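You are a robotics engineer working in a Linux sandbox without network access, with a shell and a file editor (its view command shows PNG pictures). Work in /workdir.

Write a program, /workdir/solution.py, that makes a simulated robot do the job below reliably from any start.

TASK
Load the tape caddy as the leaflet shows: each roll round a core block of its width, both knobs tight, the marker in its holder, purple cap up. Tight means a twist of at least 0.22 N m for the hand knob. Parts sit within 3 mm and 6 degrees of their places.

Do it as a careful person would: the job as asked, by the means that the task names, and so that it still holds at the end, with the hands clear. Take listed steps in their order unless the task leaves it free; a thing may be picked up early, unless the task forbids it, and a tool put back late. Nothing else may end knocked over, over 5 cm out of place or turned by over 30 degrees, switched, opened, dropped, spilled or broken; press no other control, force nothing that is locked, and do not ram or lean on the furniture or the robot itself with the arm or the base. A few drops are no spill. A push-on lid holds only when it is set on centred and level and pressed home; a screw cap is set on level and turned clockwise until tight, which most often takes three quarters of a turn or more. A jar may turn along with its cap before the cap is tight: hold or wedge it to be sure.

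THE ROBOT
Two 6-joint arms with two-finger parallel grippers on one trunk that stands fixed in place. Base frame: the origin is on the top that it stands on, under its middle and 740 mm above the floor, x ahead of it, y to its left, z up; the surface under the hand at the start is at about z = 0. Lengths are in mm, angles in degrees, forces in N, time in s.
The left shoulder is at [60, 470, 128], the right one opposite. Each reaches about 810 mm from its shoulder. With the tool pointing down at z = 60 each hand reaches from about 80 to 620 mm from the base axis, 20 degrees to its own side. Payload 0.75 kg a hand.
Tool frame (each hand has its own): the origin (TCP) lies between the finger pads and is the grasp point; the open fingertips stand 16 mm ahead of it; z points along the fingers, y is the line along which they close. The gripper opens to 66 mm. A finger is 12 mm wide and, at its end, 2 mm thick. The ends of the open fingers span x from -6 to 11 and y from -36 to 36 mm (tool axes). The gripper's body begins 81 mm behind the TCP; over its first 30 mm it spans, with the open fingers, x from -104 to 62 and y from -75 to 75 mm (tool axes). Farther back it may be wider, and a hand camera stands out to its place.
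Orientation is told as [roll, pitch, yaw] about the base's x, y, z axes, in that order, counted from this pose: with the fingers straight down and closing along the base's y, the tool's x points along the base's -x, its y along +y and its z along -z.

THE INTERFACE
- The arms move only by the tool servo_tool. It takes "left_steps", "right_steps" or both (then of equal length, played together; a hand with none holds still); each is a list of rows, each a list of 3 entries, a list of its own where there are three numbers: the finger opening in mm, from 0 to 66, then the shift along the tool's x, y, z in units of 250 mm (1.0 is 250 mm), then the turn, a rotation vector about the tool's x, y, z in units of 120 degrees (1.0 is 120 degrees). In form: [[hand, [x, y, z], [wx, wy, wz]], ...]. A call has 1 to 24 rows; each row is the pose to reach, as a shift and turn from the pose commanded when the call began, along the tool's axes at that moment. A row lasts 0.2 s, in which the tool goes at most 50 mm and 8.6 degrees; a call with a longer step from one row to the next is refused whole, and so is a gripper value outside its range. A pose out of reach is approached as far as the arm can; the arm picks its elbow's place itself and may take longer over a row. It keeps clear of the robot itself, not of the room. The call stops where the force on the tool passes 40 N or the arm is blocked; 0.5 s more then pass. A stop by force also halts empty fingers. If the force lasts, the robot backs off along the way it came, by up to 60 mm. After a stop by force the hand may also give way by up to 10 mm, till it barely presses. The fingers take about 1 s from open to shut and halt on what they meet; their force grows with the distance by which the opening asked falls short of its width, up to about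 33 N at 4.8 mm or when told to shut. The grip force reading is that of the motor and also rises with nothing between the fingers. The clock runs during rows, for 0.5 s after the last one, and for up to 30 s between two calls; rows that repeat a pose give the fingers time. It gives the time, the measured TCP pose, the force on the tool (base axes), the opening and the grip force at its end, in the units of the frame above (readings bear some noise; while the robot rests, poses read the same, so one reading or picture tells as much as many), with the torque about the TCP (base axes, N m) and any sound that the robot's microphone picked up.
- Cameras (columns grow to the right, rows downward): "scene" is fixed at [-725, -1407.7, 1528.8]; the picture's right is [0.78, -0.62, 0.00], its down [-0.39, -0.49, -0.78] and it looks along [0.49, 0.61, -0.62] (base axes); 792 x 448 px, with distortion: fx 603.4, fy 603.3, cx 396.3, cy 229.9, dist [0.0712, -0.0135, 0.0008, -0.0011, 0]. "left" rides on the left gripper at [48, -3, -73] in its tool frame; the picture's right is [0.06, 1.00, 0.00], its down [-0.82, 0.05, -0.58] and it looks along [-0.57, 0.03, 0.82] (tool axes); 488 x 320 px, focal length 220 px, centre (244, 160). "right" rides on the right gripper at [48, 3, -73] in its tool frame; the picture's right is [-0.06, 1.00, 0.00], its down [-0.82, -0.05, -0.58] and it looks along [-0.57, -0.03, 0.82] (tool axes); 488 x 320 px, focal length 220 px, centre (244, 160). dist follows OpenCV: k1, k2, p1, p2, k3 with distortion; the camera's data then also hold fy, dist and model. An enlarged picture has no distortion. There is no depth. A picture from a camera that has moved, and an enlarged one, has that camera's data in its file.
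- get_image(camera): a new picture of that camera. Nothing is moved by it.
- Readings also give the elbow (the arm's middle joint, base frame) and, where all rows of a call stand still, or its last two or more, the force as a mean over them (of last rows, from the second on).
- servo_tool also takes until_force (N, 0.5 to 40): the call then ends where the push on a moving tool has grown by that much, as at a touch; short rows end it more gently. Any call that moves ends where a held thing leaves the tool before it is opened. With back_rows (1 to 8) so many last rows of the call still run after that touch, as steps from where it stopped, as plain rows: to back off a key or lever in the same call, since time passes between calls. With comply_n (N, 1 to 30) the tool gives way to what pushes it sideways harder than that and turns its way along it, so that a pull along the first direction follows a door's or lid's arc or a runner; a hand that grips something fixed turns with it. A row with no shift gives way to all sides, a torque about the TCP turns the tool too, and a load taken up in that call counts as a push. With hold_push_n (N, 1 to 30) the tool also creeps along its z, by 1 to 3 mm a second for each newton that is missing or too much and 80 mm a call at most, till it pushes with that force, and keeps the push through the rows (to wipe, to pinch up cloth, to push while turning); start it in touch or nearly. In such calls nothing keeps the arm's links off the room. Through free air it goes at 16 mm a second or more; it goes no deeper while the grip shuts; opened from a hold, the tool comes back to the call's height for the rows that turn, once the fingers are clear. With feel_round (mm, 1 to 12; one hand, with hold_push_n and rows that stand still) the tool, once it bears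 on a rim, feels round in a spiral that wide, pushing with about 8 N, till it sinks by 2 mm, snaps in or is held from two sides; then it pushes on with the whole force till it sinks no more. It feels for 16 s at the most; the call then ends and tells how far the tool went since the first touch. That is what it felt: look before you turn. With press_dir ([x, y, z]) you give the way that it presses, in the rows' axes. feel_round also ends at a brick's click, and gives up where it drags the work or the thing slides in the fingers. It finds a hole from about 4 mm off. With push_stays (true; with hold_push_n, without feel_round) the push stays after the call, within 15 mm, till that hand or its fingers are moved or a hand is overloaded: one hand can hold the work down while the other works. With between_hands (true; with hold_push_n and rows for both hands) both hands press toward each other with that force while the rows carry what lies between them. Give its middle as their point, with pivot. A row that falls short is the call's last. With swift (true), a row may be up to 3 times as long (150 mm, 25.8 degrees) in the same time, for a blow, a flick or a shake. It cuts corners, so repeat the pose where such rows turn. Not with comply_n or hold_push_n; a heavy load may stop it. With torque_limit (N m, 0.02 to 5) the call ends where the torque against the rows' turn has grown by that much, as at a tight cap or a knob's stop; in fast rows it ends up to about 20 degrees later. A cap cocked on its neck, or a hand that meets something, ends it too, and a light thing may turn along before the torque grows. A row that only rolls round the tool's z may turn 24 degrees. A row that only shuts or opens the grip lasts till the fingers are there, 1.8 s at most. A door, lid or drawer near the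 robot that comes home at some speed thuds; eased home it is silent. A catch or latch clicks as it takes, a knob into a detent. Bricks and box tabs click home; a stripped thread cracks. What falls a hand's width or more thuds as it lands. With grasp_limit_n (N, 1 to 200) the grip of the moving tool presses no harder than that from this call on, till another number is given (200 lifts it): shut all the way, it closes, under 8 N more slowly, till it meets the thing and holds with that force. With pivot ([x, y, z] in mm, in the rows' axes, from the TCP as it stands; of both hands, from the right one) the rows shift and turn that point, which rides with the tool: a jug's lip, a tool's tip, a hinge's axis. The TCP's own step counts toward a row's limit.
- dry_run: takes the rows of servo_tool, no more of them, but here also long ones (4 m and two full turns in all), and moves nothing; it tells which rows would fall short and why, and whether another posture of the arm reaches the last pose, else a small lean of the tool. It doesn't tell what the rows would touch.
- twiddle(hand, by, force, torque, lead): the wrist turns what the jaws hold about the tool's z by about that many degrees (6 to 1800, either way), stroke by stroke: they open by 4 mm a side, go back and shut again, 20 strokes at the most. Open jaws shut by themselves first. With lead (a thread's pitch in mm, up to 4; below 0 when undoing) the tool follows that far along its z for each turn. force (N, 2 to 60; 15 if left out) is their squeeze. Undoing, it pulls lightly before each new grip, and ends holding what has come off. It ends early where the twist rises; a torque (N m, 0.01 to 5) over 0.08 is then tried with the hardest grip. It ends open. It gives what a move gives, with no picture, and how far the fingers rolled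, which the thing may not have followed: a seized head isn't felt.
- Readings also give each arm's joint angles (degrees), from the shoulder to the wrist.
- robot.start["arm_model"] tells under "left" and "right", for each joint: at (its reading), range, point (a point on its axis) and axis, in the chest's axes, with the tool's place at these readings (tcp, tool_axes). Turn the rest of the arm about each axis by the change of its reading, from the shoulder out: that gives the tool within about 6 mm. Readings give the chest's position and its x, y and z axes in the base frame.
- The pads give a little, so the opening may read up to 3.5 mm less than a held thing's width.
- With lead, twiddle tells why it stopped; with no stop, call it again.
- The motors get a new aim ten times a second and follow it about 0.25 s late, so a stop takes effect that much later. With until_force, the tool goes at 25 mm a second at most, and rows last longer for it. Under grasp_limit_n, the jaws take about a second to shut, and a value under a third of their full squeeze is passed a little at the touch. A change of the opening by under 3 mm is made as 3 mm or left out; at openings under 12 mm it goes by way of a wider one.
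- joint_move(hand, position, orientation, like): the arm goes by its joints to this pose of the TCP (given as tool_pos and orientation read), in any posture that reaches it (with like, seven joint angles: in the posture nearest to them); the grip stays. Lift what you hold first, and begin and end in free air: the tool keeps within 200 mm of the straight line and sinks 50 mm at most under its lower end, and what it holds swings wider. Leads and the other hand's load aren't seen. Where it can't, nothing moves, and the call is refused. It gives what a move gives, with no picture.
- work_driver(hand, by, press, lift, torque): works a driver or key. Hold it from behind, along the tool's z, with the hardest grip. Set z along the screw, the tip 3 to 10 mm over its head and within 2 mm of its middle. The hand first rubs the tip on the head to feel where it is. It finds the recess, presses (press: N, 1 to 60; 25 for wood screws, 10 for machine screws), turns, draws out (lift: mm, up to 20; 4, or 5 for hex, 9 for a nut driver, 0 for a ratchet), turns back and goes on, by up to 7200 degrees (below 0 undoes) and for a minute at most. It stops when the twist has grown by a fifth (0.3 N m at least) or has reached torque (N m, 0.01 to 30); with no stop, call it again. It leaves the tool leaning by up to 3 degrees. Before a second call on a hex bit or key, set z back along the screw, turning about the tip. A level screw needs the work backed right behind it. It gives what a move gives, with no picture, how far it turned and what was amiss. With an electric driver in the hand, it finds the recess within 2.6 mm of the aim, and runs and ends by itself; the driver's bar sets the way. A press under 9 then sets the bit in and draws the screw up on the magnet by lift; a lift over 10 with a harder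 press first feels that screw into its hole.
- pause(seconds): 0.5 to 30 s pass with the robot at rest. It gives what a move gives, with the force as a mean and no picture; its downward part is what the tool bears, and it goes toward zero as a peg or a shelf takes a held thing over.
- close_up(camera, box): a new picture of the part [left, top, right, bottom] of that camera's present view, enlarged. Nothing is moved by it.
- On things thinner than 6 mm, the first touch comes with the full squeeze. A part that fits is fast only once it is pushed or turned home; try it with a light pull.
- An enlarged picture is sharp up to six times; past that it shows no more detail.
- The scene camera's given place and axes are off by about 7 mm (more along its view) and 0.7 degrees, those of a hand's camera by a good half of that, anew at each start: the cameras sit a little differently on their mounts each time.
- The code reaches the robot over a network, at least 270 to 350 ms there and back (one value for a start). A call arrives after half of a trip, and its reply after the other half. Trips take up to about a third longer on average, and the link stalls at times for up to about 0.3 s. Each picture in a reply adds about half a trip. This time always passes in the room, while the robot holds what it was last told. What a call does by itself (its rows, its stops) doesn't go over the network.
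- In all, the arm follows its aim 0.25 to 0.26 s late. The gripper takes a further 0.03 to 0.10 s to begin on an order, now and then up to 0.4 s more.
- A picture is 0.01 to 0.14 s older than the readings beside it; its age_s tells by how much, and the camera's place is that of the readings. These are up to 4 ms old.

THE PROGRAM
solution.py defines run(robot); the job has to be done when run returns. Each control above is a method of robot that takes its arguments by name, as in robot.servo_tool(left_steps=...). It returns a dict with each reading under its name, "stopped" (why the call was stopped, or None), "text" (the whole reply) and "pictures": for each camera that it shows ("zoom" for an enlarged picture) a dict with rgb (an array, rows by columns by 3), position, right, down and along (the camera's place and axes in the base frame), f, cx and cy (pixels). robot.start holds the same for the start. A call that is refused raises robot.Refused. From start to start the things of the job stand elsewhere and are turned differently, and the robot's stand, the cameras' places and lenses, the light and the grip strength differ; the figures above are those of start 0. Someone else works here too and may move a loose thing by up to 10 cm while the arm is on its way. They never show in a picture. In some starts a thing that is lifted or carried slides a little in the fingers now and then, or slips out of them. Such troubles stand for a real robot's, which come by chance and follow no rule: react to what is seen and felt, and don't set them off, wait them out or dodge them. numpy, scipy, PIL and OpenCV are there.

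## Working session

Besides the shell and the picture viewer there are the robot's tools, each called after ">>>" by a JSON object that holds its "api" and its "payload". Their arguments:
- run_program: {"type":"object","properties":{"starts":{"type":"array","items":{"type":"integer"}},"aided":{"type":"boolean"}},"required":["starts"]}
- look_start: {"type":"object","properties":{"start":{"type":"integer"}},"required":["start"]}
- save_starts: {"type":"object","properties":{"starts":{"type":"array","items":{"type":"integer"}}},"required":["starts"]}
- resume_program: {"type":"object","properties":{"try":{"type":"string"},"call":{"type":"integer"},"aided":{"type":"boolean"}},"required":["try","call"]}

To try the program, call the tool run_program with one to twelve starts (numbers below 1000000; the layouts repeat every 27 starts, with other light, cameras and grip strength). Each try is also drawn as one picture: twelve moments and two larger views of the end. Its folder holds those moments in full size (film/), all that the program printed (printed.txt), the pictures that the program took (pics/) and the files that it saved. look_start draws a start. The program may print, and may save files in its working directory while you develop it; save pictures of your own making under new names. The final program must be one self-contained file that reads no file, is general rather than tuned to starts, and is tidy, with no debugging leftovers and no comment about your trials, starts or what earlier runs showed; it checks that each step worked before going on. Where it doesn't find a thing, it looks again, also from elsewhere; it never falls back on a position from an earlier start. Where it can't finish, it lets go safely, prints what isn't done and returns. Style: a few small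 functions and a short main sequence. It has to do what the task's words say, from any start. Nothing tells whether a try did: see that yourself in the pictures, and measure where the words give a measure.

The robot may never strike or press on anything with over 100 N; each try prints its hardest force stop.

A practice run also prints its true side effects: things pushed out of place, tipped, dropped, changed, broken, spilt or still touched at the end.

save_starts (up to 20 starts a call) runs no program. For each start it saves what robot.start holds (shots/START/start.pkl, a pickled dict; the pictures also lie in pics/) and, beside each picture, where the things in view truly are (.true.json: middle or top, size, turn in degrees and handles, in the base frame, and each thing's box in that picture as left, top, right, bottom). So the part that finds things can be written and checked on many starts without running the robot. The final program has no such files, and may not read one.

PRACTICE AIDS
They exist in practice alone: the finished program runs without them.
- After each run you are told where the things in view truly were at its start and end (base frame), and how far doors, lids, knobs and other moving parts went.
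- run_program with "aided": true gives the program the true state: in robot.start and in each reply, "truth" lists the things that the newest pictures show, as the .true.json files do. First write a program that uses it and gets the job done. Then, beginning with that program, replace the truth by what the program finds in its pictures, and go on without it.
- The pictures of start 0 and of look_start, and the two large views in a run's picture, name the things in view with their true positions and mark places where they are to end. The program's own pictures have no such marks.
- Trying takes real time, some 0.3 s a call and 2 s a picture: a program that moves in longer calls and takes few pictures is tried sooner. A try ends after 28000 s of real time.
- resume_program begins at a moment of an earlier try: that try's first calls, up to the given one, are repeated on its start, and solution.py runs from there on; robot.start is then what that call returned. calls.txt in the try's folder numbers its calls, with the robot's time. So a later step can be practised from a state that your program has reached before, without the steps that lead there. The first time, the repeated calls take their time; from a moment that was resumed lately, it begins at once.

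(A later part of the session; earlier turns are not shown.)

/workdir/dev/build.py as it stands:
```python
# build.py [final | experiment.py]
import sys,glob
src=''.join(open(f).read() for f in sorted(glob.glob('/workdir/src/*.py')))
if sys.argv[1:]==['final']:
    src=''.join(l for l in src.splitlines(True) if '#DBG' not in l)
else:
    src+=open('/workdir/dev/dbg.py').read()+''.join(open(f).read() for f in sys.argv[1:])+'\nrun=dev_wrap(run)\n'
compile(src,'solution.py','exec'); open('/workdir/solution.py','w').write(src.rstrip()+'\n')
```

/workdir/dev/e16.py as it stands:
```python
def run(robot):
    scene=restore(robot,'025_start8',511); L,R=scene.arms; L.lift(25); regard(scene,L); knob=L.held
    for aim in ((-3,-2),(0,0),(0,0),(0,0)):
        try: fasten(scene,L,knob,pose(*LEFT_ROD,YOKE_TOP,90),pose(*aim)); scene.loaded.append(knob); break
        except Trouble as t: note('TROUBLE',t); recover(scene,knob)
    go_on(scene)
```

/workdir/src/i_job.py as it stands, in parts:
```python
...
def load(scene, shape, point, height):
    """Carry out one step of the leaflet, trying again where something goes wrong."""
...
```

```bash
cd /workdir && cat runs/028_start8/out.txt | sed -E 's/ +/ /g; s/\[ /[/g' | cut -c1-150 | grep -v -E "cand| settle |SNAP|confirm|feel"; cd dev; python3 - <<'E'
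import pickle
log=pickle.load(open('/workdir/runs/028_start8/log.pkl','rb'))
last=None
for i,(n,k,r) in enumerate(log):
    tr=[t['centre'] for t in r.get('truth',[]) if ('knob' in t['name'] and 140<t['centre'][2]<166) or 'caddy b' in t['name']]
    if tr!=last and i<60: print(i+511,tr)
    last=tr
E
```

```text
[513 874] regard hand knob 0.89 [-0.53 0.4 0.12 -0.38 0.04 -0.59] 30.70
[516 877] regard hand knob 0.84 [0.73 -0.06 0.16 0.25 0.12 0.28] 30.70
[516 877] caddy_in 0.81 [-0.17 3.89 -0.45 0.24 0.44 0.02]
[516 877] caddy_in 0.82 [-0.01 -0.19 -0.39 0.18 0.45 0.01]
[522 890] regard hand knob 0.91 [-0.51 -0.04 -0.29 0.37 -0.15 0.5 ] 30.70
[522 890] off [0.24 -1.03 0.23]
[526 902] thread -0.02 1.62 [-2.37 -0.52 -1.61 -0.95 1.42 -0.43 0.45 -0.11 -1.52]
[527 903] pull 6.01 [-7.0, 8.4, -4.5]
[528 904] pull 13.52 [-8.7, 10.0, -4.1]
[529 908] TROUBLE the knob's thread did not take
[531 910] regard hand knob 0.91 [-0.26 -0.36 0.46 -0.43 -0.09 -0.49] 30.70
[534 913] regard hand knob 0.84 [0.17 0.35 0.08 -0.77 -0.2 0.26] 30.70
[534 913] caddy_in 0.87 [-0.28 0. -0.01 0.02 0.43 -0.09]
[534 913] caddy_in 0.87 [0. -0.01 0.01 0.02 0.42 0. ]
[541 929] regard hand knob 0.89 [0.18 -0.14 -0.44 0.85 0.23 0.28] 30.70
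[541 929] off [0.28 0.83 -0.18]
[545 940] thread 0.88 0.51 [1. -1.16 -2.36 0.63 -0.33 -2.64 1.09 -0.8 -2.89]
[546 941] pull -0.00 [-4.5, 6.0, -12.9]
[552 952] knob 0.84 [415.29 59.13 140.03] [1.74 -0.92 17.29]
[561 974] knob 0.83 [414.19 59.72 139.06] [-1.59 -0.74 26.44]
[568 990] knob 0.89 [413.75 59.49 138.08] [-0.87 0.43 27.92]
[575 1007] knob 0.80 [413.45 59.81 137.86] [-0.3 0.26 27.7 ]
[582 1024] knob 0.88 [413.15 59.64 136.93] [-0.11 -0.41 27.82]
[589 1040] knob 0.91 [412.74 59.94 135.96] [-0.34 0.84 29.53]
[598 1062] knob 0.91 [411.91 60.34 135.08] [-1.58 -0.1 23.71]
[605 1078] knob 0.88 [411.51 60.42 134.37] [-1.32 -0.44 24.38]
[612 1095] knob 0.93 [410.85 60.71 133.57] [-0.83 0.71 25.3 ]
[614 1099] stopped left stopped in row 6 (left hand): the torque grew by the amount asked; the commanded pose is now the measured one [409.62 60.54 15
[615 1101] stopped left stopped in row 5 (left hand): the torque grew by the amount asked; the commanded pose is now the measured one [409.71 60.62 15
[615 1101] tight 133.57 [[410.0, 61.0, 145.0], [396.0, -399.0, 17.0]]
[620 1107] pick right hand knob [397.56 -400.14 28.81] 97.60 0.00 0
[627 1119] gap 30.70 26.50
[629 1120] regard hand knob 0.84 [-0.62 2.09 0.64 -0.06 -0.65 -0.39] 30.70
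[631 1125] regard hand knob 0.91 [0.27 -0.54 0.06 0.47 1.16 0.28] 30.70
[631 1125] caddy_in 0.89 [-2.43 1.9 0.72 -0. 0.11 1.33]
[631 1125] caddy_in 0.89 [0.05 -0.15 0.68 -0.03 0.12 0.02]
[637 1137] regard hand knob 0.92 [0.1 0.06 -0.58 0.06 0.82 -0.04] 30.70
[637 1137] off [-0.19 -0.46 -1.24]
[641 1149] thread 1.19 0.40 [-0.54 0.19 -1.76 -0.6 -0.36 -2.56 -0.75 -0.45 -2.77]
[642 1150] pull 0.10 [-3.1, -4.1, -9.2]
[648 1160] knob 0.91 [415.87 -88.32 140.25] [0.26 0.22 16.9 ]
[657 1182] knob 0.94 [415.94 -88.22 139.48] [0.08 0.28 28.67]
[666 1204] knob 0.93 [415.37 -88.42 138.61] [1.06 2.02 29.06]
[675 1225] knob 0.92 [414.8 -88.76 137.94] [1.25 -0.09 26.23]
[682 1242] knob 0.92 [413.57 -89.62 137.13] [0.17 0.73 26.45]
[689 1258] knob 0.93 [413.65 -89.59 136.41] [0.41 0. 30.18]
[698 1280] knob 0.94 [413.38 -89.49 135.43] [0.29 -0.43 28.96]
[707 1302] knob 0.93 [412.06 -90. 134.71] [-0.54 1.47 27.28]
[714 1319] knob 0.94 [412.18 -90.24 134.14] [0.84 0.98 27.73]
[716 1323] stopped right stopped in row 7 (right hand): the torque grew by the amount asked; the commanded pose is now the measured one [412.1 -89.49 
[717 1325] stopped right stopped in row 5 (right hand): the torque grew by the amount asked; the commanded pose is now the measured one [412.01 -89.49
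[717 1325] tight 134.14 [[409.0, 59.0, 145.0], [411.0, -91.0, 145.0]]
[721 1329] pick right marker [512.3 -381.08 115.82] 15.00 14.99 0
[728 1343] gap 18.30 26.40
[730 1346] regard marker 0.79 [-1.4 -0.08 -0.73 0.83 -1.12 -0.22] 18.30
[734 1354] regard marker 0.81 [0.14 0.14 0.3 -0.12 0.04 0.03] 18.30
[734 1354] caddy_in 0.85 [-2.91 -1.46 0.65 0.24 -0. -1.02]
[734 1354] caddy_in 0.89 [0.38 0.3 0.73 0.26 -0.09 -0.14]
[741 1369] regard marker 0.83 [0.17 0.33 -0.17 -0.12 0.04 0.03] 18.30
[741 1369] off [0.08 -0.66 0.58]
[747 1379] caddy_in 0.84 [-0.14 -0.17 0.42 0.18 -0. -0.09]
[747 1379] caddy_in 0.84 [0.01 -0.01 0.41 0.18 -0. 0. ]
[747 1379] placed marker 0.80 [-0.65 -0.91 2.55 -0.02 -0.09 -0. ]
[748 1383] max elbow y 493.10
511 [[397.0, -16.0, 72.0], [411.0, 56.0, 158.0]]
512 [[397.0, -16.0, 72.0]]
518 [[397.0, -16.0, 72.0], [414.0, 58.0, 163.0]]
519 [[397.0, -16.0, 72.0], [410.0, 57.0, 160.0]]
520 [[397.0, -16.0, 72.0], [411.0, 57.0, 161.0]]
521 [[397.0, -16.0, 72.0], [411.0, 59.0, 161.0]]
523 [[397.0, -16.0, 72.0], [410.0, 56.0, 154.0]]
524 [[397.0, -16.0, 72.0], [408.0, 58.0, 154.0]]
525 [[397.0, -16.0, 72.0], [409.0, 60.0, 155.0]]
526 [[397.0, -16.0, 72.0], [411.0, 58.0, 154.0]]
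527 [[397.0, -16.0, 72.0], [410.0, 58.0, 159.0]]
528 [[397.0, -16.0, 72.0]]
529 [[397.0, -16.0, 72.0], [410.0, 57.0, 165.0]]
530 [[397.0, -16.0, 72.0]]
536 [[397.0, -16.0, 72.0], [416.0, 61.0, 162.0]]
537 [[397.0, -16.0, 72.0], [411.0, 60.0, 161.0]]
538 [[397.0, -16.0, 72.0], [414.0, 61.0, 162.0]]
539 [[397.0, -16.0, 72.0], [416.0, 61.0, 162.0]]
540 [[397.0, -16.0, 72.0], [413.0, 59.0, 161.0]]
542 [[397.0, -16.0, 72.0], [414.0, 59.0, 153.0]]
544 [[397.0, -16.0, 72.0], [414.0, 60.0, 152.0]]
556 [[396.0, -15.0, 72.0], [412.0, 60.0, 151.0]]
563 [[396.0, -15.0, 72.0], [412.0, 60.0, 150.0]]
```

```bash
cd /workdir && python3 dev/build.py && cp -r src bak/src_v5
```

```text
(no output)
```

>>> {"api": "run_program", "payload": {"starts": [4,6,9,7], "aided": true}}

```text
start 4: the program ran to its end; ended at 1516 s after 836 calls; force stops 0; side effects: none; picture: runs/029_start4/film.png
truly, at the start (base frame, mm): caddy base middle [385.0, 11.0, 72.0], turned -93.0 degrees; thick core block middle [251.0, -246.0, 31.0], turned 88.0 degrees; blue court tape middle [263.0, 240.0, 31.0], turned -90.0 degrees; thin core block middle [446.0, -235.0, 19.0], turned -90.0 degrees; green court tape middle [320.0, 360.0, 19.0], turned -90.0 degrees; thick core block middle [310.0, -235.0, 31.0], turned -90.0 degrees; red court tape middle [453.0, 360.0, 31.0], turned -90.0 degrees; thick core block middle [514.0, -235.0, 31.0], turned -90.0 degrees; orange court tape middle [493.0, 240.0, 31.0], turned -90.0 degrees; thin core block middle [378.0, -235.0, 19.0], turned -90.0 degrees; yellow court tape middle [378.0, 240.0, 19.0], turned -90.0 degrees; carrying yoke middle [348.0, -318.0, 13.0], turned 0.0 degrees; chalk marker middle [508.0, -380.0, 65.0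], turned -90.0 degrees; hand knob middle [258.0, -380.0, 17.0], turned -90.0 degrees; hand knob middle [195.0, -462.0, 11.0], turned -17.0 degrees; parts tray middle [378.0, 300.0, 8.0], turned -90.0 degrees
truly, at the end (base frame, mm): caddy base middle [381.0, 10.0, 72.0], turned -94.0 degrees; blue court tape middle [404.0, 82.0, 43.0], turned -151.0 degrees; green court tape middle [395.0, -65.0, 31.0], turned -139.0 degrees; thick core block middle [404.0, 83.0, 93.0], turned -93.0 degrees; red court tape middle [404.0, 83.0, 93.0], turned -170.0 degrees; orange court tape middle [395.0, -65.0, 68.0], turned -137.0 degrees; yellow court tape middle [394.0, -65.0, 106.0], turned -109.0 degrees; carrying yoke middle [399.0, 10.0, 128.0], turned 87.0 degrees; chalk marker middle [323.0, 14.0, 77.0], turned -43.0 degrees; hand knob middle [404.0, 84.0, 145.0], turned -91.0 degrees; parts tray middle [378.0, -300.0, 13.0], turned -90.0 degrees; parts tray middle [378.0, 300.0, 8.0], turned -90.0 degrees
Trying again: the thick core block does not lie in the hand as it should
Trying again: the right arm was stopped: stopped in row 3 (right hand): the held thing left the tool; the commanded pose is now the measured one
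Trying again: the knob's thread did not take
The caddy is loaded.

start 6: the program ran to its end; ended at 1419 s after 762 calls; force stops 0; side effects: none; picture: runs/029_start6/film.png
truly, at the start (base frame, mm): caddy base middle [392.0, 4.0, 72.0], turned -93.0 degrees; thick core block middle [363.0, -478.0, 25.0], turned -169.0 degrees; blue court tape middle [233.0, 245.0, 31.0], turned -92.0 degrees; thin core block middle [446.0, -235.0, 19.0], turned -90.0 degrees; green court tape middle [295.0, 362.0, 19.0], turned -92.0 degrees; thick core block middle [265.0, -239.0, 31.0], turned -5.0 degrees; red court tape middle [428.0, 357.0, 31.0], turned -92.0 degrees; thick core block middle [514.0, -235.0, 31.0], turned -90.0 degrees; orange court tape middle [463.0, 235.0, 31.0], turned -92.0 degrees; thin core block middle [378.0, -235.0, 19.0], turned -90.0 degrees; yellow court tape middle [348.0, 240.0, 19.0], turned -92.0 degrees; carrying yoke middle [348.0, -318.0, 13.0], turned 0.0 degrees; chalk marker middle [508.0, -380.0, 65.0], turned -90.0 degrees; hand knob middle [285.0, -378.0, 17.0], turned 140.0 degrees; parts tray middle [378.0, -300.0, 13.0], turned -90.0 degrees; parts tray middle [350.0, 300.0, 8.0], turned -92.0 degrees
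truly, at the end (base frame, mm): caddy base middle [384.0, 2.0, 72.0], turned -94.0 degrees; thick core block middle [406.0, 75.0, 93.0], turned -93.0 degrees; blue court tape middle [406.0, 74.0, 43.0], turned -174.0 degrees; green court tape middle [396.0, -75.0, 31.0], turned -142.0 degrees; red court tape middle [405.0, 75.0, 93.0], turned -168.0 degrees; thick core block middle [397.0, -75.0, 68.0], turned -92.0 degrees; orange court tape middle [395.0, -75.0, 68.0], turned -135.0 degrees; thin core block middle [397.0, -75.0, 106.0], turned -97.0 degrees; yellow court tape middle [395.0, -74.0, 106.0], turned -113.0 degrees; carrying yoke middle [401.0, 0.0, 128.0], turned 86.0 degrees; chalk marker middle [326.0, 5.0, 77.0], turned -44.0 degrees; hand knob middle [407.0, 75.0, 145.0], turned 45.0 degrees; hand knob middle [397.0, -74.0, 145.0], turned -41.0 degrees; parts tray middle [350.0, 300.0, 8.0], turned -92.0 degrees; parts tray middle [378.0, -300.0, 13.0], turned -90.0 degrees
Trying again: the knob's thread did not take
Trying again: the knob's thread did not take
Trying again: the caddy was not where it had been
The caddy is loaded.

start 9: the program ran to its end; ended at 1374 s after 750 calls; force stops 0; side effects: none; picture: runs/029_start9/film.png
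truly, at the start (base frame, mm): caddy base middle [396.0, -12.0, 72.0], turned -85.0 degrees; thick core block middle [239.0, -250.0, 31.0], turned 127.0 degrees; blue court tape middle [245.0, 240.0, 31.0], turned -89.0 degrees; thin core block middle [446.0, -235.0, 19.0], turned -90.0 degrees; green court tape middle [301.0, 361.0, 19.0], turned -89.0 degrees; thick core block middle [310.0, -235.0, 31.0], turned -90.0 degrees; red court tape middle [434.0, 362.0, 31.0], turned -89.0 degrees; thick core block middle [514.0, -235.0, 31.0], turned -90.0 degrees; orange court tape middle [475.0, 243.0, 31.0], turned -89.0 degrees; thin core block middle [378.0, -235.0, 19.0], turned -90.0 degrees; yellow court tape middle [360.0, 241.0, 19.0], turned -89.0 degrees; carrying yoke middle [348.0, -318.0, 13.0], turned 0.0 degrees; chalk marker middle [508.0, -380.0, 65.0], turned -90.0 degrees; hand knob middle [258.0, -380.0, 17.0], turned -90.0 degrees; hand knob middle [293.0, -456.0, 11.0], turned 22.0 degrees; parts tray middle [378.0, -300.0, 13.0], turned -90.0 degrees
truly, at the end (base frame, mm): caddy base middle [391.0, -12.0, 72.0], turned -85.0 degrees; thick core block middle [403.0, 63.0, 43.0], turned 95.0 degrees; blue court tape middle [404.0, 63.0, 43.0], turned -148.0 degrees; green court tape middle [415.0, -86.0, 31.0], turned -125.0 degrees; thick core block middle [403.0, 63.0, 93.0], turned -86.0 degrees; red court tape middle [403.0, 63.0, 93.0], turned -146.0 degrees; thick core block middle [415.0, -85.0, 68.0], turned -86.0 degrees; orange court tape middle [416.0, -85.0, 68.0], turned -129.0 degrees; thin core block middle [415.0, -86.0, 106.0], turned -84.0 degrees; yellow court tape middle [414.0, -86.0, 106.0], turned -109.0 degrees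; carrying yoke middle [409.0, -11.0, 128.0], turned 95.0 degrees; chalk marker middle [333.0, -17.0, 77.0], turned -46.0 degrees; hand knob middle [403.0, 64.0, 145.0], turned 97.0 degrees; hand knob middle [415.0, -86.0, 145.0], turned -176.0 degrees; parts tray middle [360.0, 301.0, 8.0], turned -89.0 degrees; parts tray middle [378.0, -300.0, 13.0], turned -90.0 degrees
Trying again: the green tape did not go down
Trying again: the green tape did not go down
The caddy is loaded.

start 7: the program ran to its end; ended at 1337 s after 735 calls; force stops 0; side effects: none; picture: runs/029_start7/film.png
truly, at the start (base frame, mm): caddy base middle [388.0, -14.0, 72.0], turned -90.0 degrees; thick core block middle [137.0, -310.0, 25.0], turned 6.0 degrees; blue court tape middle [247.0, 242.0, 31.0], turned -92.0 degrees; thin core block middle [446.0, -235.0, 19.0], turned -90.0 degrees; green court tape middle [308.0, 360.0, 19.0], turned -92.0 degrees; thick core block middle [310.0, -235.0, 31.0], turned -90.0 degrees; red court tape middle [441.0, 355.0, 31.0], turned -92.0 degrees; thick core block middle [514.0, -235.0, 31.0], turned -90.0 degrees; orange court tape middle [477.0, 234.0, 31.0], turned -92.0 degrees; thin core block middle [378.0, -235.0, 19.0], turned -90.0 degrees; yellow court tape middle [362.0, 238.0, 19.0], turned -92.0 degrees; carrying yoke middle [333.0, -353.0, 13.0], turned 168.0 degrees; chalk marker middle [508.0, -380.0, 65.0], turned -90.0 degrees; hand knob middle [330.0, -458.0, 11.0], turned -83.0 degrees; hand knob middle [267.0, -465.0, 11.0], turned 165.0 degrees; parts tray middle [378.0, -300.0, 13.0], turned -90.0 degrees
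truly, at the end (base frame, mm): caddy base middle [385.0, -12.0, 72.0], turned -89.0 degrees; thick core block middle [402.0, 62.0, 43.0], turned 91.0 degrees; blue court tape middle [401.0, 62.0, 43.0], turned -166.0 degrees; green court tape middle [404.0, -86.0, 31.0], turned -129.0 degrees; thick core block middle [401.0, 63.0, 93.0], turned -90.0 degrees; red court tape middle [400.0, 62.0, 93.0], turned -162.0 degrees; orange court tape middle [405.0, -86.0, 68.0], turned -135.0 degrees; thin core block middle [405.0, -86.0, 106.0], turned -88.0 degrees; yellow court tape middle [406.0, -86.0, 106.0], turned -106.0 degrees; carrying yoke middle [403.0, -11.0, 128.0], turned -88.0 degrees; chalk marker middle [327.0, -14.0, 77.0], turned -44.0 degrees; hand knob middle [402.0, 63.0, 145.0], turned 88.0 degrees; parts tray middle [364.0, 298.0, 8.0], turned -92.0 degrees; parts tray middle [378.0, -301.0, 13.0], turned -90.0 degrees
The caddy is loaded.
```

```bash
cd /workdir && cat > dev/sumr.sh <<'E'
#!/bin/bash
# sumr.sh run... : placements, troubles with context
for r in "$@"; do echo "=== $r"; f=/workdir/runs/$r/out.txt
grep -E "placed|thread|pull|tight|max elbow|TROUBLE|GAVE|Trace|locate|search_caddy|stopped.*(limit|left the|block)" $f | grep -v -E "placed (thi|yoke).* 0\.(8|9)" | sed -E 's/ +/ /g; s/\[ /[/g' | cut -c1-125; done
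E
chmod +x dev/sumr.sh; dev/sumr.sh 029_start4 029_start6 029_start9 029_start7
```

```text
=== 029_start4
[161 276] placed blue tape 0.93 [0.53 -1.49 -0. -0.77 0.75 -0. ]
[205 346] placed green tape 0.94 [0.98 1.58 -0.63 -0.03 -0.24 -0. ]
[219 369] SNAP locate 9 4
[278 470] TROUBLE the thick core block does not lie in the hand as it should
[331 561] SNAP locate 10 4
[387 664] placed red tape 0.98 [0.12 -0.59 -0.05 -0.02 0.01 0. ]
[437 746] placed orange tape 0.95 [0.32 0.92 0.28 0.43 0.56 -0. ]
[449 763] stopped right stopped in row 3 (right hand): the held thing left the tool; the commanded pose is now the measured o
[449 763] TROUBLE the right arm was stopped: stopped in row 3 (right hand): the held thing left the tool; the commanded pose 
[459 783] SNAP locate 3 4
[540 924] placed yellow tape 0.96 [-0.35 1.04 0.31 -0.2 0.12 0. ]
[611 1040] thread 0.95 3.59 [2.92 -2.6 1.16 0.27 -5.72 -1.28 -3.15 -1.62 0.78]
[612 1042] pull 3.91 [-3.9, 4.5, -2.2]
[613 1043] pull 7.01 [-6.9, 8.0, -4.3]
[614 1044] pull 11.12 [-6.3, 7.5, -3.5]
[615 1048] TROUBLE the knob's thread did not take
[627 1070] thread 0.86 0.57 [0.64 -0.44 -2.96 -0.09 -0.36 -3.29 0.1 0.44 -3.45]
[628 1071] pull 0.10 [-4.5, 5.4, -12.3]
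[706 1250] tight 134.18 [[258.0, -380.0, 17.0], [405.0, 86.0, 145.0]]
[730 1294] thread 2.72 0.83 [0.32 -0.76 -1.2 -0.71 -0.05 -1.31 -0.13 0.52 -1.5 ]
[731 1295] pull 0.00 [-8.0, -9.3, -13.9]
[806 1466] tight 134.56 [[394.0, -66.0, 145.0], [404.0, 84.0, 145.0]]
[835 1512] placed marker 0.78 [-0.39 -1.14 3.16 0.19 -0.26 -0. ]
[836 1516] max elbow y 508.00
=== 029_start6
[163 290] placed blue tape 0.95 [-0.37 -1.34 0.25 -0.37 0.41 0. ]
[210 368] placed green tape 0.94 [0.55 1.23 -0.34 0.46 -0.12 0. ]
[305 525] placed red tape 0.97 [-0.2 -1. -0.07 0.13 0.04 -0. ]
[353 605] placed orange tape 0.94 [-0.52 1.23 0.07 0.44 0.78 0. ]
[423 718] placed yellow tape 0.93 [-0.08 -0.28 0.43 -0.14 0.42 0. ]
[494 846] thread 0.97 0.48 [0.87 0.2 -2.5 0.2 -0.06 -2.42 0.11 0.59 -3.08]
[495 848] pull 0.08 [-5.4, 5.4, -13.7]
[566 1011] tight 133.84 [[409.0, 81.0, 145.0], [285.0, -378.0, 17.0]]
[590 1056] thread 8.13 4.71 [4.2 -4.69 4.71 -0.15 1.47 -1.06 0.89 1.03 -2.66]
[591 1057] pull -0.02 [-3.2, -5.7, 2.6]
[592 1058] pull 0.05 [-2.9, -4.6, -2.2]
[593 1060] pull 1.15 [-1.0, -4.8, -2.3]
[594 1061] pull 2.81 [-2.1, -3.0, -2.2]
[595 1062] pull 7.00 [-4.1, -5.6, -3.2]
[596 1063] pull 11.61 [-3.2, -4.9, -2.4]
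[597 1067] TROUBLE the knob's thread did not take
[609 1091] thread 0.37 4.71 [8.92 -8.02 1.74 7.03 -14.76 1.19 3.61 -13.45 1.92]
[610 1092] pull 0.98 [-2.9, -3.5, -2.9]
[611 1094] pull 3.47 [-2.5, -3.6, -2.6]
[612 1095] pull 6.76 [-2.0, -2.3, -2.5]
[613 1096] pull 10.08 [-2.5, -1.2, -3.1]
[614 1100] TROUBLE the knob's thread did not take
[628 1124] thread 0.33 0.46 [-0.44 -0.34 -2.13 -0.07 0.06 -1.32 0.08 0.33 -1.09]
[629 1125] pull 0.10 [-0.3, -2.7, -8.1]
[630 1127] pull 0.28 [1.1, -0.7, -11.5]
[718 1331] tight 134.66 [[407.0, 75.0, 145.0], [397.0, -74.0, 145.0]]
[744 1373] search_caddy [0.79 0.31 0.77 0.17]
[744 1373] TROUBLE the caddy was not where it had been
[761 1414] placed marker 0.78 [0.05 -1.86 4.5 0.89 -0.06 0. ]
[762 1418] max elbow y 498.10
=== 029_start9
[161 282] placed blue tape 0.96 [0.81 -1.1 0.42 -0.96 0.85 -0. ]
[198 341] SNAP locate 3 4
[225 394] TROUBLE the green tape did not go down
[242 423] TROUBLE the green tape did not go down
[257 447] placed green tape 0.90 [0.23 1.03 -0.95 0.23 0.1 -0. ]
[354 605] placed red tape 0.97 [-1.6 0.61 0.63 0.08 0.08 -0. ]
[411 703] placed orange tape 0.94 [-0.71 1.12 0.71 0.89 1.17 -0. ]
[484 822] placed yellow tape 0.94 [-1.59 0.05 0.38 0.22 0.57 0. ]
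[551 940] thread 1.24 0.30 [-1.25 0.62 -1.52 -1.69 0.69 -1.88 -1.57 1.01 -2.35]
[552 941] pull 0.10 [-8.3, 10.0, -12.5]
[621 1102] tight 134.49 [[404.0, 68.0, 145.0], [293.0, -456.0, 11.0]]
[645 1145] thread 0.42 1.23 [0.28 1.49 -2.17 2.03 1.7 -2.26 2. -0.01 -2.65]
[646 1146] pull 0.10 [-3.9, -4.1, -11.8]
[719 1316] tight 134.23 [[403.0, 64.0, 145.0], [415.0, -86.0, 145.0]]
[749 1369] placed marker 0.74 [-0.57 -0.77 4.16 0.39 -0.39 -0. ]
[750 1374] max elbow y 512.90
=== 029_start7
[181 321] placed blue tape 0.95 [-0.61 -1.03 0.26 -0.24 0.52 -0. ]
[225 392] placed green tape 0.92 [-0.38 1.31 -0.87 -0.15 -0.3 -0. ]
[328 560] placed red tape 0.98 [-1.52 -0.52 0.18 0.22 -0.05 0. ]
[374 634] placed orange tape 0.96 [-0.85 1.02 0.46 0.4 0.66 0. ]
[453 762] placed yellow tape 0.98 [0.83 0.22 0.51 -0.01 0.34 0. ]
[523 880] thread 0.95 0.55 [-0.01 0.9 -2.99 0.53 0.3 -2.98 -0.01 -0.05 -3.59]
[524 881] pull 0.12 [-4.4, 5.6, -12.4]
[597 1046] tight 133.95 [[330.0, -458.0, 11.0], [402.0, 63.0, 145.0]]
[621 1087] thread 0.80 0.68 [-0.06 -0.47 -1.99 -1.05 -0.65 -2.19 -1.02 0.29 -2.39]
[622 1088] pull -0.10 [1.0, 0.5, -2.9]
[623 1090] pull -0.01 [-5.0, -6.4, -16.1]
[708 1289] tight 134.30 [[405.0, -87.0, 145.0], [402.0, 63.0, 145.0]]
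[734 1332] placed marker 0.80 [-0.71 -1.53 2.54 0.04 0.05 0. ]
[735 1336] max elbow y 496.90
```

```bash
cd /workdir && ls && ls src dev bak && wc -l src/*.py
```

```text
bak
dev
pics
runs
shots
solution.py
src
start0
tmp
bak:
src_v1
src_v2
src_v3
src_v4
src_v5

dev:
a1.py
a2.py
a3.py
a4.py
a5.py
b1.py
b2.py
base0.py
build.py
c1.py
c2.py
c3.py
c4.py
c5.py
c6.py
c7.py
d1.py
d2.py
d20.py
d21.py
d22.py
d23.py
d24.py
d25.py
d26.py
d27.py
d28.py
d29.py
d3.py
d30.py
d31.py
d32.py
d33.py
d34.py
d4.py
d5.py
d6.py
d7.py
d8.py
dbg.py
e1.py
e10.py
e11.py
e12.py
e13.py
e13a.py
e14.py
e15.py
e16.py
e2.py
e3.py
e4.py
e5.py
e6.py
e7.py
e8.py
e9.py
lg.sh
mont.py
off.py
sub.py
sumr.sh
vis0.py

src:
a_head.py
b_models.py
c_vision.py
d_search.py
e_arm.py
f_calib.py
g_scene.py
h_handle.py
i_job.py
  105 src/a_head.py
   90 src/b_models.py
  139 src/c_vision.py
  139 src/d_search.py
  208 src/e_arm.py
   73 src/f_calib.py
  211 src/g_scene.py
  320 src/h_handle.py
   71 src/i_job.py
 1356 total
```

```bash
cd /workdir && cat src/a_head.py src/b_models.py
```

```text
"""Load the tape caddy as its leaflet shows.

Every part has a wire model that is matched to the edges in the hand cameras' pictures.
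The arms' reading errors are first calibrated on the caddy. Each arm reaches only its own
rod, so a part for the far rod is handed over by way of a free spot on the table.
Lengths are in mm, poses are 4 x 4 matrices, small motions are twists (shift, rotation vector).
"""
from itertools import product

import cv2
import numpy as np
from scipy.spatial import ConvexHull
from scipy.spatial.transform import Rotation

DEG = np.pi / 180


class Trouble(Exception):
    """A step did not work out."""


# ---------------------------------------------------------------- geometry

def pose(x=0.0, y=0.0, z=0.0, yaw=0.0, pitch=0.0, roll=0.0):
    T = np.eye(4)
    T[:3, :3] = Rotation.from_euler("xyz", [roll, pitch, yaw], degrees=True).as_matrix()
    T[:3, 3] = x, y, z
    return T


DOWN = pose(pitch=180)
inv = np.linalg.inv


def apply(T, points):
    return np.asarray(points, float) @ T[:3, :3].T + T[:3, 3]


def nudged(T, twist):
    """T, shifted and turned about its own origin along the base's axes."""
    out = T.copy()
    out[:3, :3] = Rotation.from_rotvec(twist[3:]).as_matrix() @ T[:3, :3]
    out[:3, 3] += twist[:3]
    return out


def twist_to(T, goal):
    return np.r_[goal[:3, 3] - T[:3, 3], Rotation.from_matrix(goal[:3, :3] @ T[:3, :3].T).as_rotvec()]


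def raised(T, height):
    return nudged(T, np.r_[0, 0, height, 0, 0, 0])


def turn_about(point, axis, angle):
    T = nudged(np.eye(4), np.r_[0, 0, 0, axis * angle])
    T[:3, 3] = point - T[:3, :3] @ point
    return T


def yaw_of(T):
    return np.arctan2(T[1, 0], T[0, 0]) / DEG


def tilt_of(T):
    return np.arccos(np.clip(T[2, 2], -1, 1)) / DEG


def wrapped(angle, period=360):
    return (angle + period / 2) % period - period / 2


def spread(sideways, up, tilt, yaw):
    """Standard deviations of a twist, from mm and degrees."""
    return np.array([sideways, sideways, up, tilt * DEG, tilt * DEG, yaw * DEG])


def circle(radius, x=0.0, y=0.0, lobes=0.0):
    a = np.arange(64) * np.pi / 32
    r = radius + lobes * np.cos(8 * a)
    return np.c_[x + r * np.cos(a), y + r * np.sin(a)]


def rectangle(a, b):
    return np.array([[a, b], [-a, b], [-a, -b], [a, -b]], float)


def flatted_disc(radius, half_width):
    a = np.linspace(-1, 1, 9) * np.arcsin(half_width / radius)
    arc = radius * np.c_[np.cos(a), np.sin(a)]
    return np.vstack([arc, -arc])


def at_height(outline, z):
    return np.c_[outline, np.full(len(outline), z)]


def trace(outline, z, step=3.0):
    """Evenly spaced points along a closed outline, and the steps between them."""
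    closed = at_height(np.vstack([outline, outline[:1]]), z)
    run = np.r_[0, np.cumsum(np.linalg.norm(np.diff(closed, axis=0), axis=1))]
    marks = np.linspace(0, run[-1], max(24, int(run[-1] / step)) + 1)
    ends = np.stack([np.interp(marks, run, c) for c in closed.T], 1)
    return (ends[1:] + ends[:-1]) / 2, np.diff(ends, axis=0)


# ---------------------------------------------------------------- the parts

class Shape:
    """Upright prisms (outline, foot, top) and further rims (outline, height); the first prism is the main one."""

    def __init__(self, name, prisms, rims=(), period=0, colour=None):
        self.name, self.prisms, self.period, self.colour = name, prisms, period, colour
        self.outline, foot, self.top = prisms[0]
        self.either_way_up = foot == 0 and len(prisms) == 1
        self.radius = np.linalg.norm(self.outline, axis=1).max()
        self.rims = [(outline, top) for outline, _, top in prisms] + list(rims)
        self.points, self.steps = (np.vstack(v) for v in zip(*(trace(*rim) for rim in self.rims)))
        self.hulls = [self.planes(*prism) for prism in prisms]
        rim = trace(self.outline, self.top, 6)[0]
        sides = [trace(outline, z, 8)[0] for outline, foot, top in prisms for z in np.arange(foot, top, 20)]
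        self.cloud = np.vstack([self.points] + sides + [rim * [k, k, 1] for k in (0.75, 0.5, 0.25)])

    @staticmethod
    def planes(outline, foot, top):
        sides = ConvexHull(outline[::max(1, len(outline) // 32)]).equations
        return np.vstack([np.insert(sides, 2, 0, axis=1), [0, 0, 1, -top], [0, 0, -1, foot]])

    def edges(self, eye, tumbled=False):
        """Points on the rims and on the upright contours as seen from eye, with the steps along them."""
        points, steps = [self.points], [self.steps]
        if tumbled and self.either_way_up:
            points, steps = points + [[0, 0, self.top] - self.points], steps * 2
        for outline, foot, top in self.prisms:
            side, sight = np.roll(outline, -1, 0) - outline, eye[:2] - outline
            facing = side[:, 1] * sight[:, 0] > side[:, 0] * sight[:, 1]
            heights = np.arange(top - 2, foot + 2, -2.0)
            for corner in outline[facing != np.roll(facing, 1)]:
                points.append(np.c_[np.tile(corner, (len(heights), 1)), heights])
                steps.append(np.tile([0, 0, 2.0], (len(heights), 1)))
        return np.vstack(points), np.vstack(steps)


class Part:
    def __init__(self, shape, where):
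        self.shape, self.pose = shape, where


def assembly(base, parts):
    """One shape, in the base's frame, of a part and the parts that stand on it."""
    prisms, rims = [], []
    for part in [base] + parts:
        T, shape = inv(base.pose) @ part.pose, part.shape
        turn, shift, lift = T[:2, :2].T, T[:2, 3], T[2, 3]
        prisms += [(outline @ turn + shift, foot + lift, top + lift) for outline, foot, top in shape.prisms]
        rims += [(outline @ turn + shift, z + lift) for outline, z in shape.rims[len(shape.prisms):]]
    return Shape(base.shape.name, prisms, rims, base.shape.period)


def block(name, height):
    return Shape(name, [(flatted_disc(36.5, 16.8), 0, height - 0.4)], [(circle(8.3), height)], 180, WOOD)


def roll(name, diameter, height, colour):
    rims = [(circle(40.7), height - 0.2), (circle(37.9), height - 0.2)]
    return Shape(name, [(circle(diameter / 2 - 0.2), 0, height - 0.5)], rims, 0, colour)


def tray():
    shape = Shape("tray", [(rectangle(124, 179), 0, 14)], period=180, colour=WOOD)
    walls = [rectangle(3, 180) + (x, 0) for x in (-122, 122)] + [rectangle(125, 3) + (0, y) for y in (-177, 177)]
    shape.hulls, shape.cloud = [shape.planes(wall, 0, 14.5) for wall in walls], shape.points
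    return shape


ROD_X, ROD_Y, HOLDER_X = 18.1, 75.0, -58.0
TRAY_FLOOR, PLATE_TOP, HOLDER_TOP, SHOULDER_TOP, YOKE_TOP, STUD_TOP = 6.0, 18.0, 47.0, 121.0, 135.0, 143.0

WOOD = (208, 166, 108)
CADDY = Shape("caddy", [(rectangle(79.5, 139.5), 0, 16.7), (circle(13.7, HOLDER_X), 17, 46.7)]
              + [(circle(radius, ROD_X, y), foot, top) for y in (-ROD_Y, ROD_Y)
                 for radius, foot, top in ((7.9, 17, 118.8), (3.7, 121, 142.1))],
              [(rectangle(79.5, 139.5), 2.5)], 180, (75, 100, 135))
TRAY = tray()
THICK, THIN = block("thick core block", 50), block("thin core block", 25)
BLUE, GREEN = roll("blue tape", 102, 50, (64, 98, 168)), roll("green tape", 104, 25, (54, 130, 68))
RED, ORANGE = roll("red tape", 98, 50, (175, 62, 50)), roll("orange tape", 100, 50, (215, 110, 36))
YELLOW = roll("yellow tape", 102, 25, (212, 170, 36))
YOKE = Shape("yoke", [(rectangle(96.8, 15.9), 0, 13.6)], [(circle(4.6, x), 14) for x in (-ROD_Y, ROD_Y)], 180, (75, 75, 75))
STAR = circle(16.1, lobes=1.05)
KNOB = Shape("hand knob", [(STAR, 4.8, 21)], [(STAR, 4.8)], 45, (205, 85, 77))
MARKER = Shape("marker", [(circle(7.8), 114.5, 118), (circle(9.75), 80, 114.5), (circle(9.1), 0, 80)],
               [(circle(9.1), 0)], 0, (120, 74, 156))
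ROLLS = (BLUE, GREEN, RED, ORANGE, YELLOW)
```

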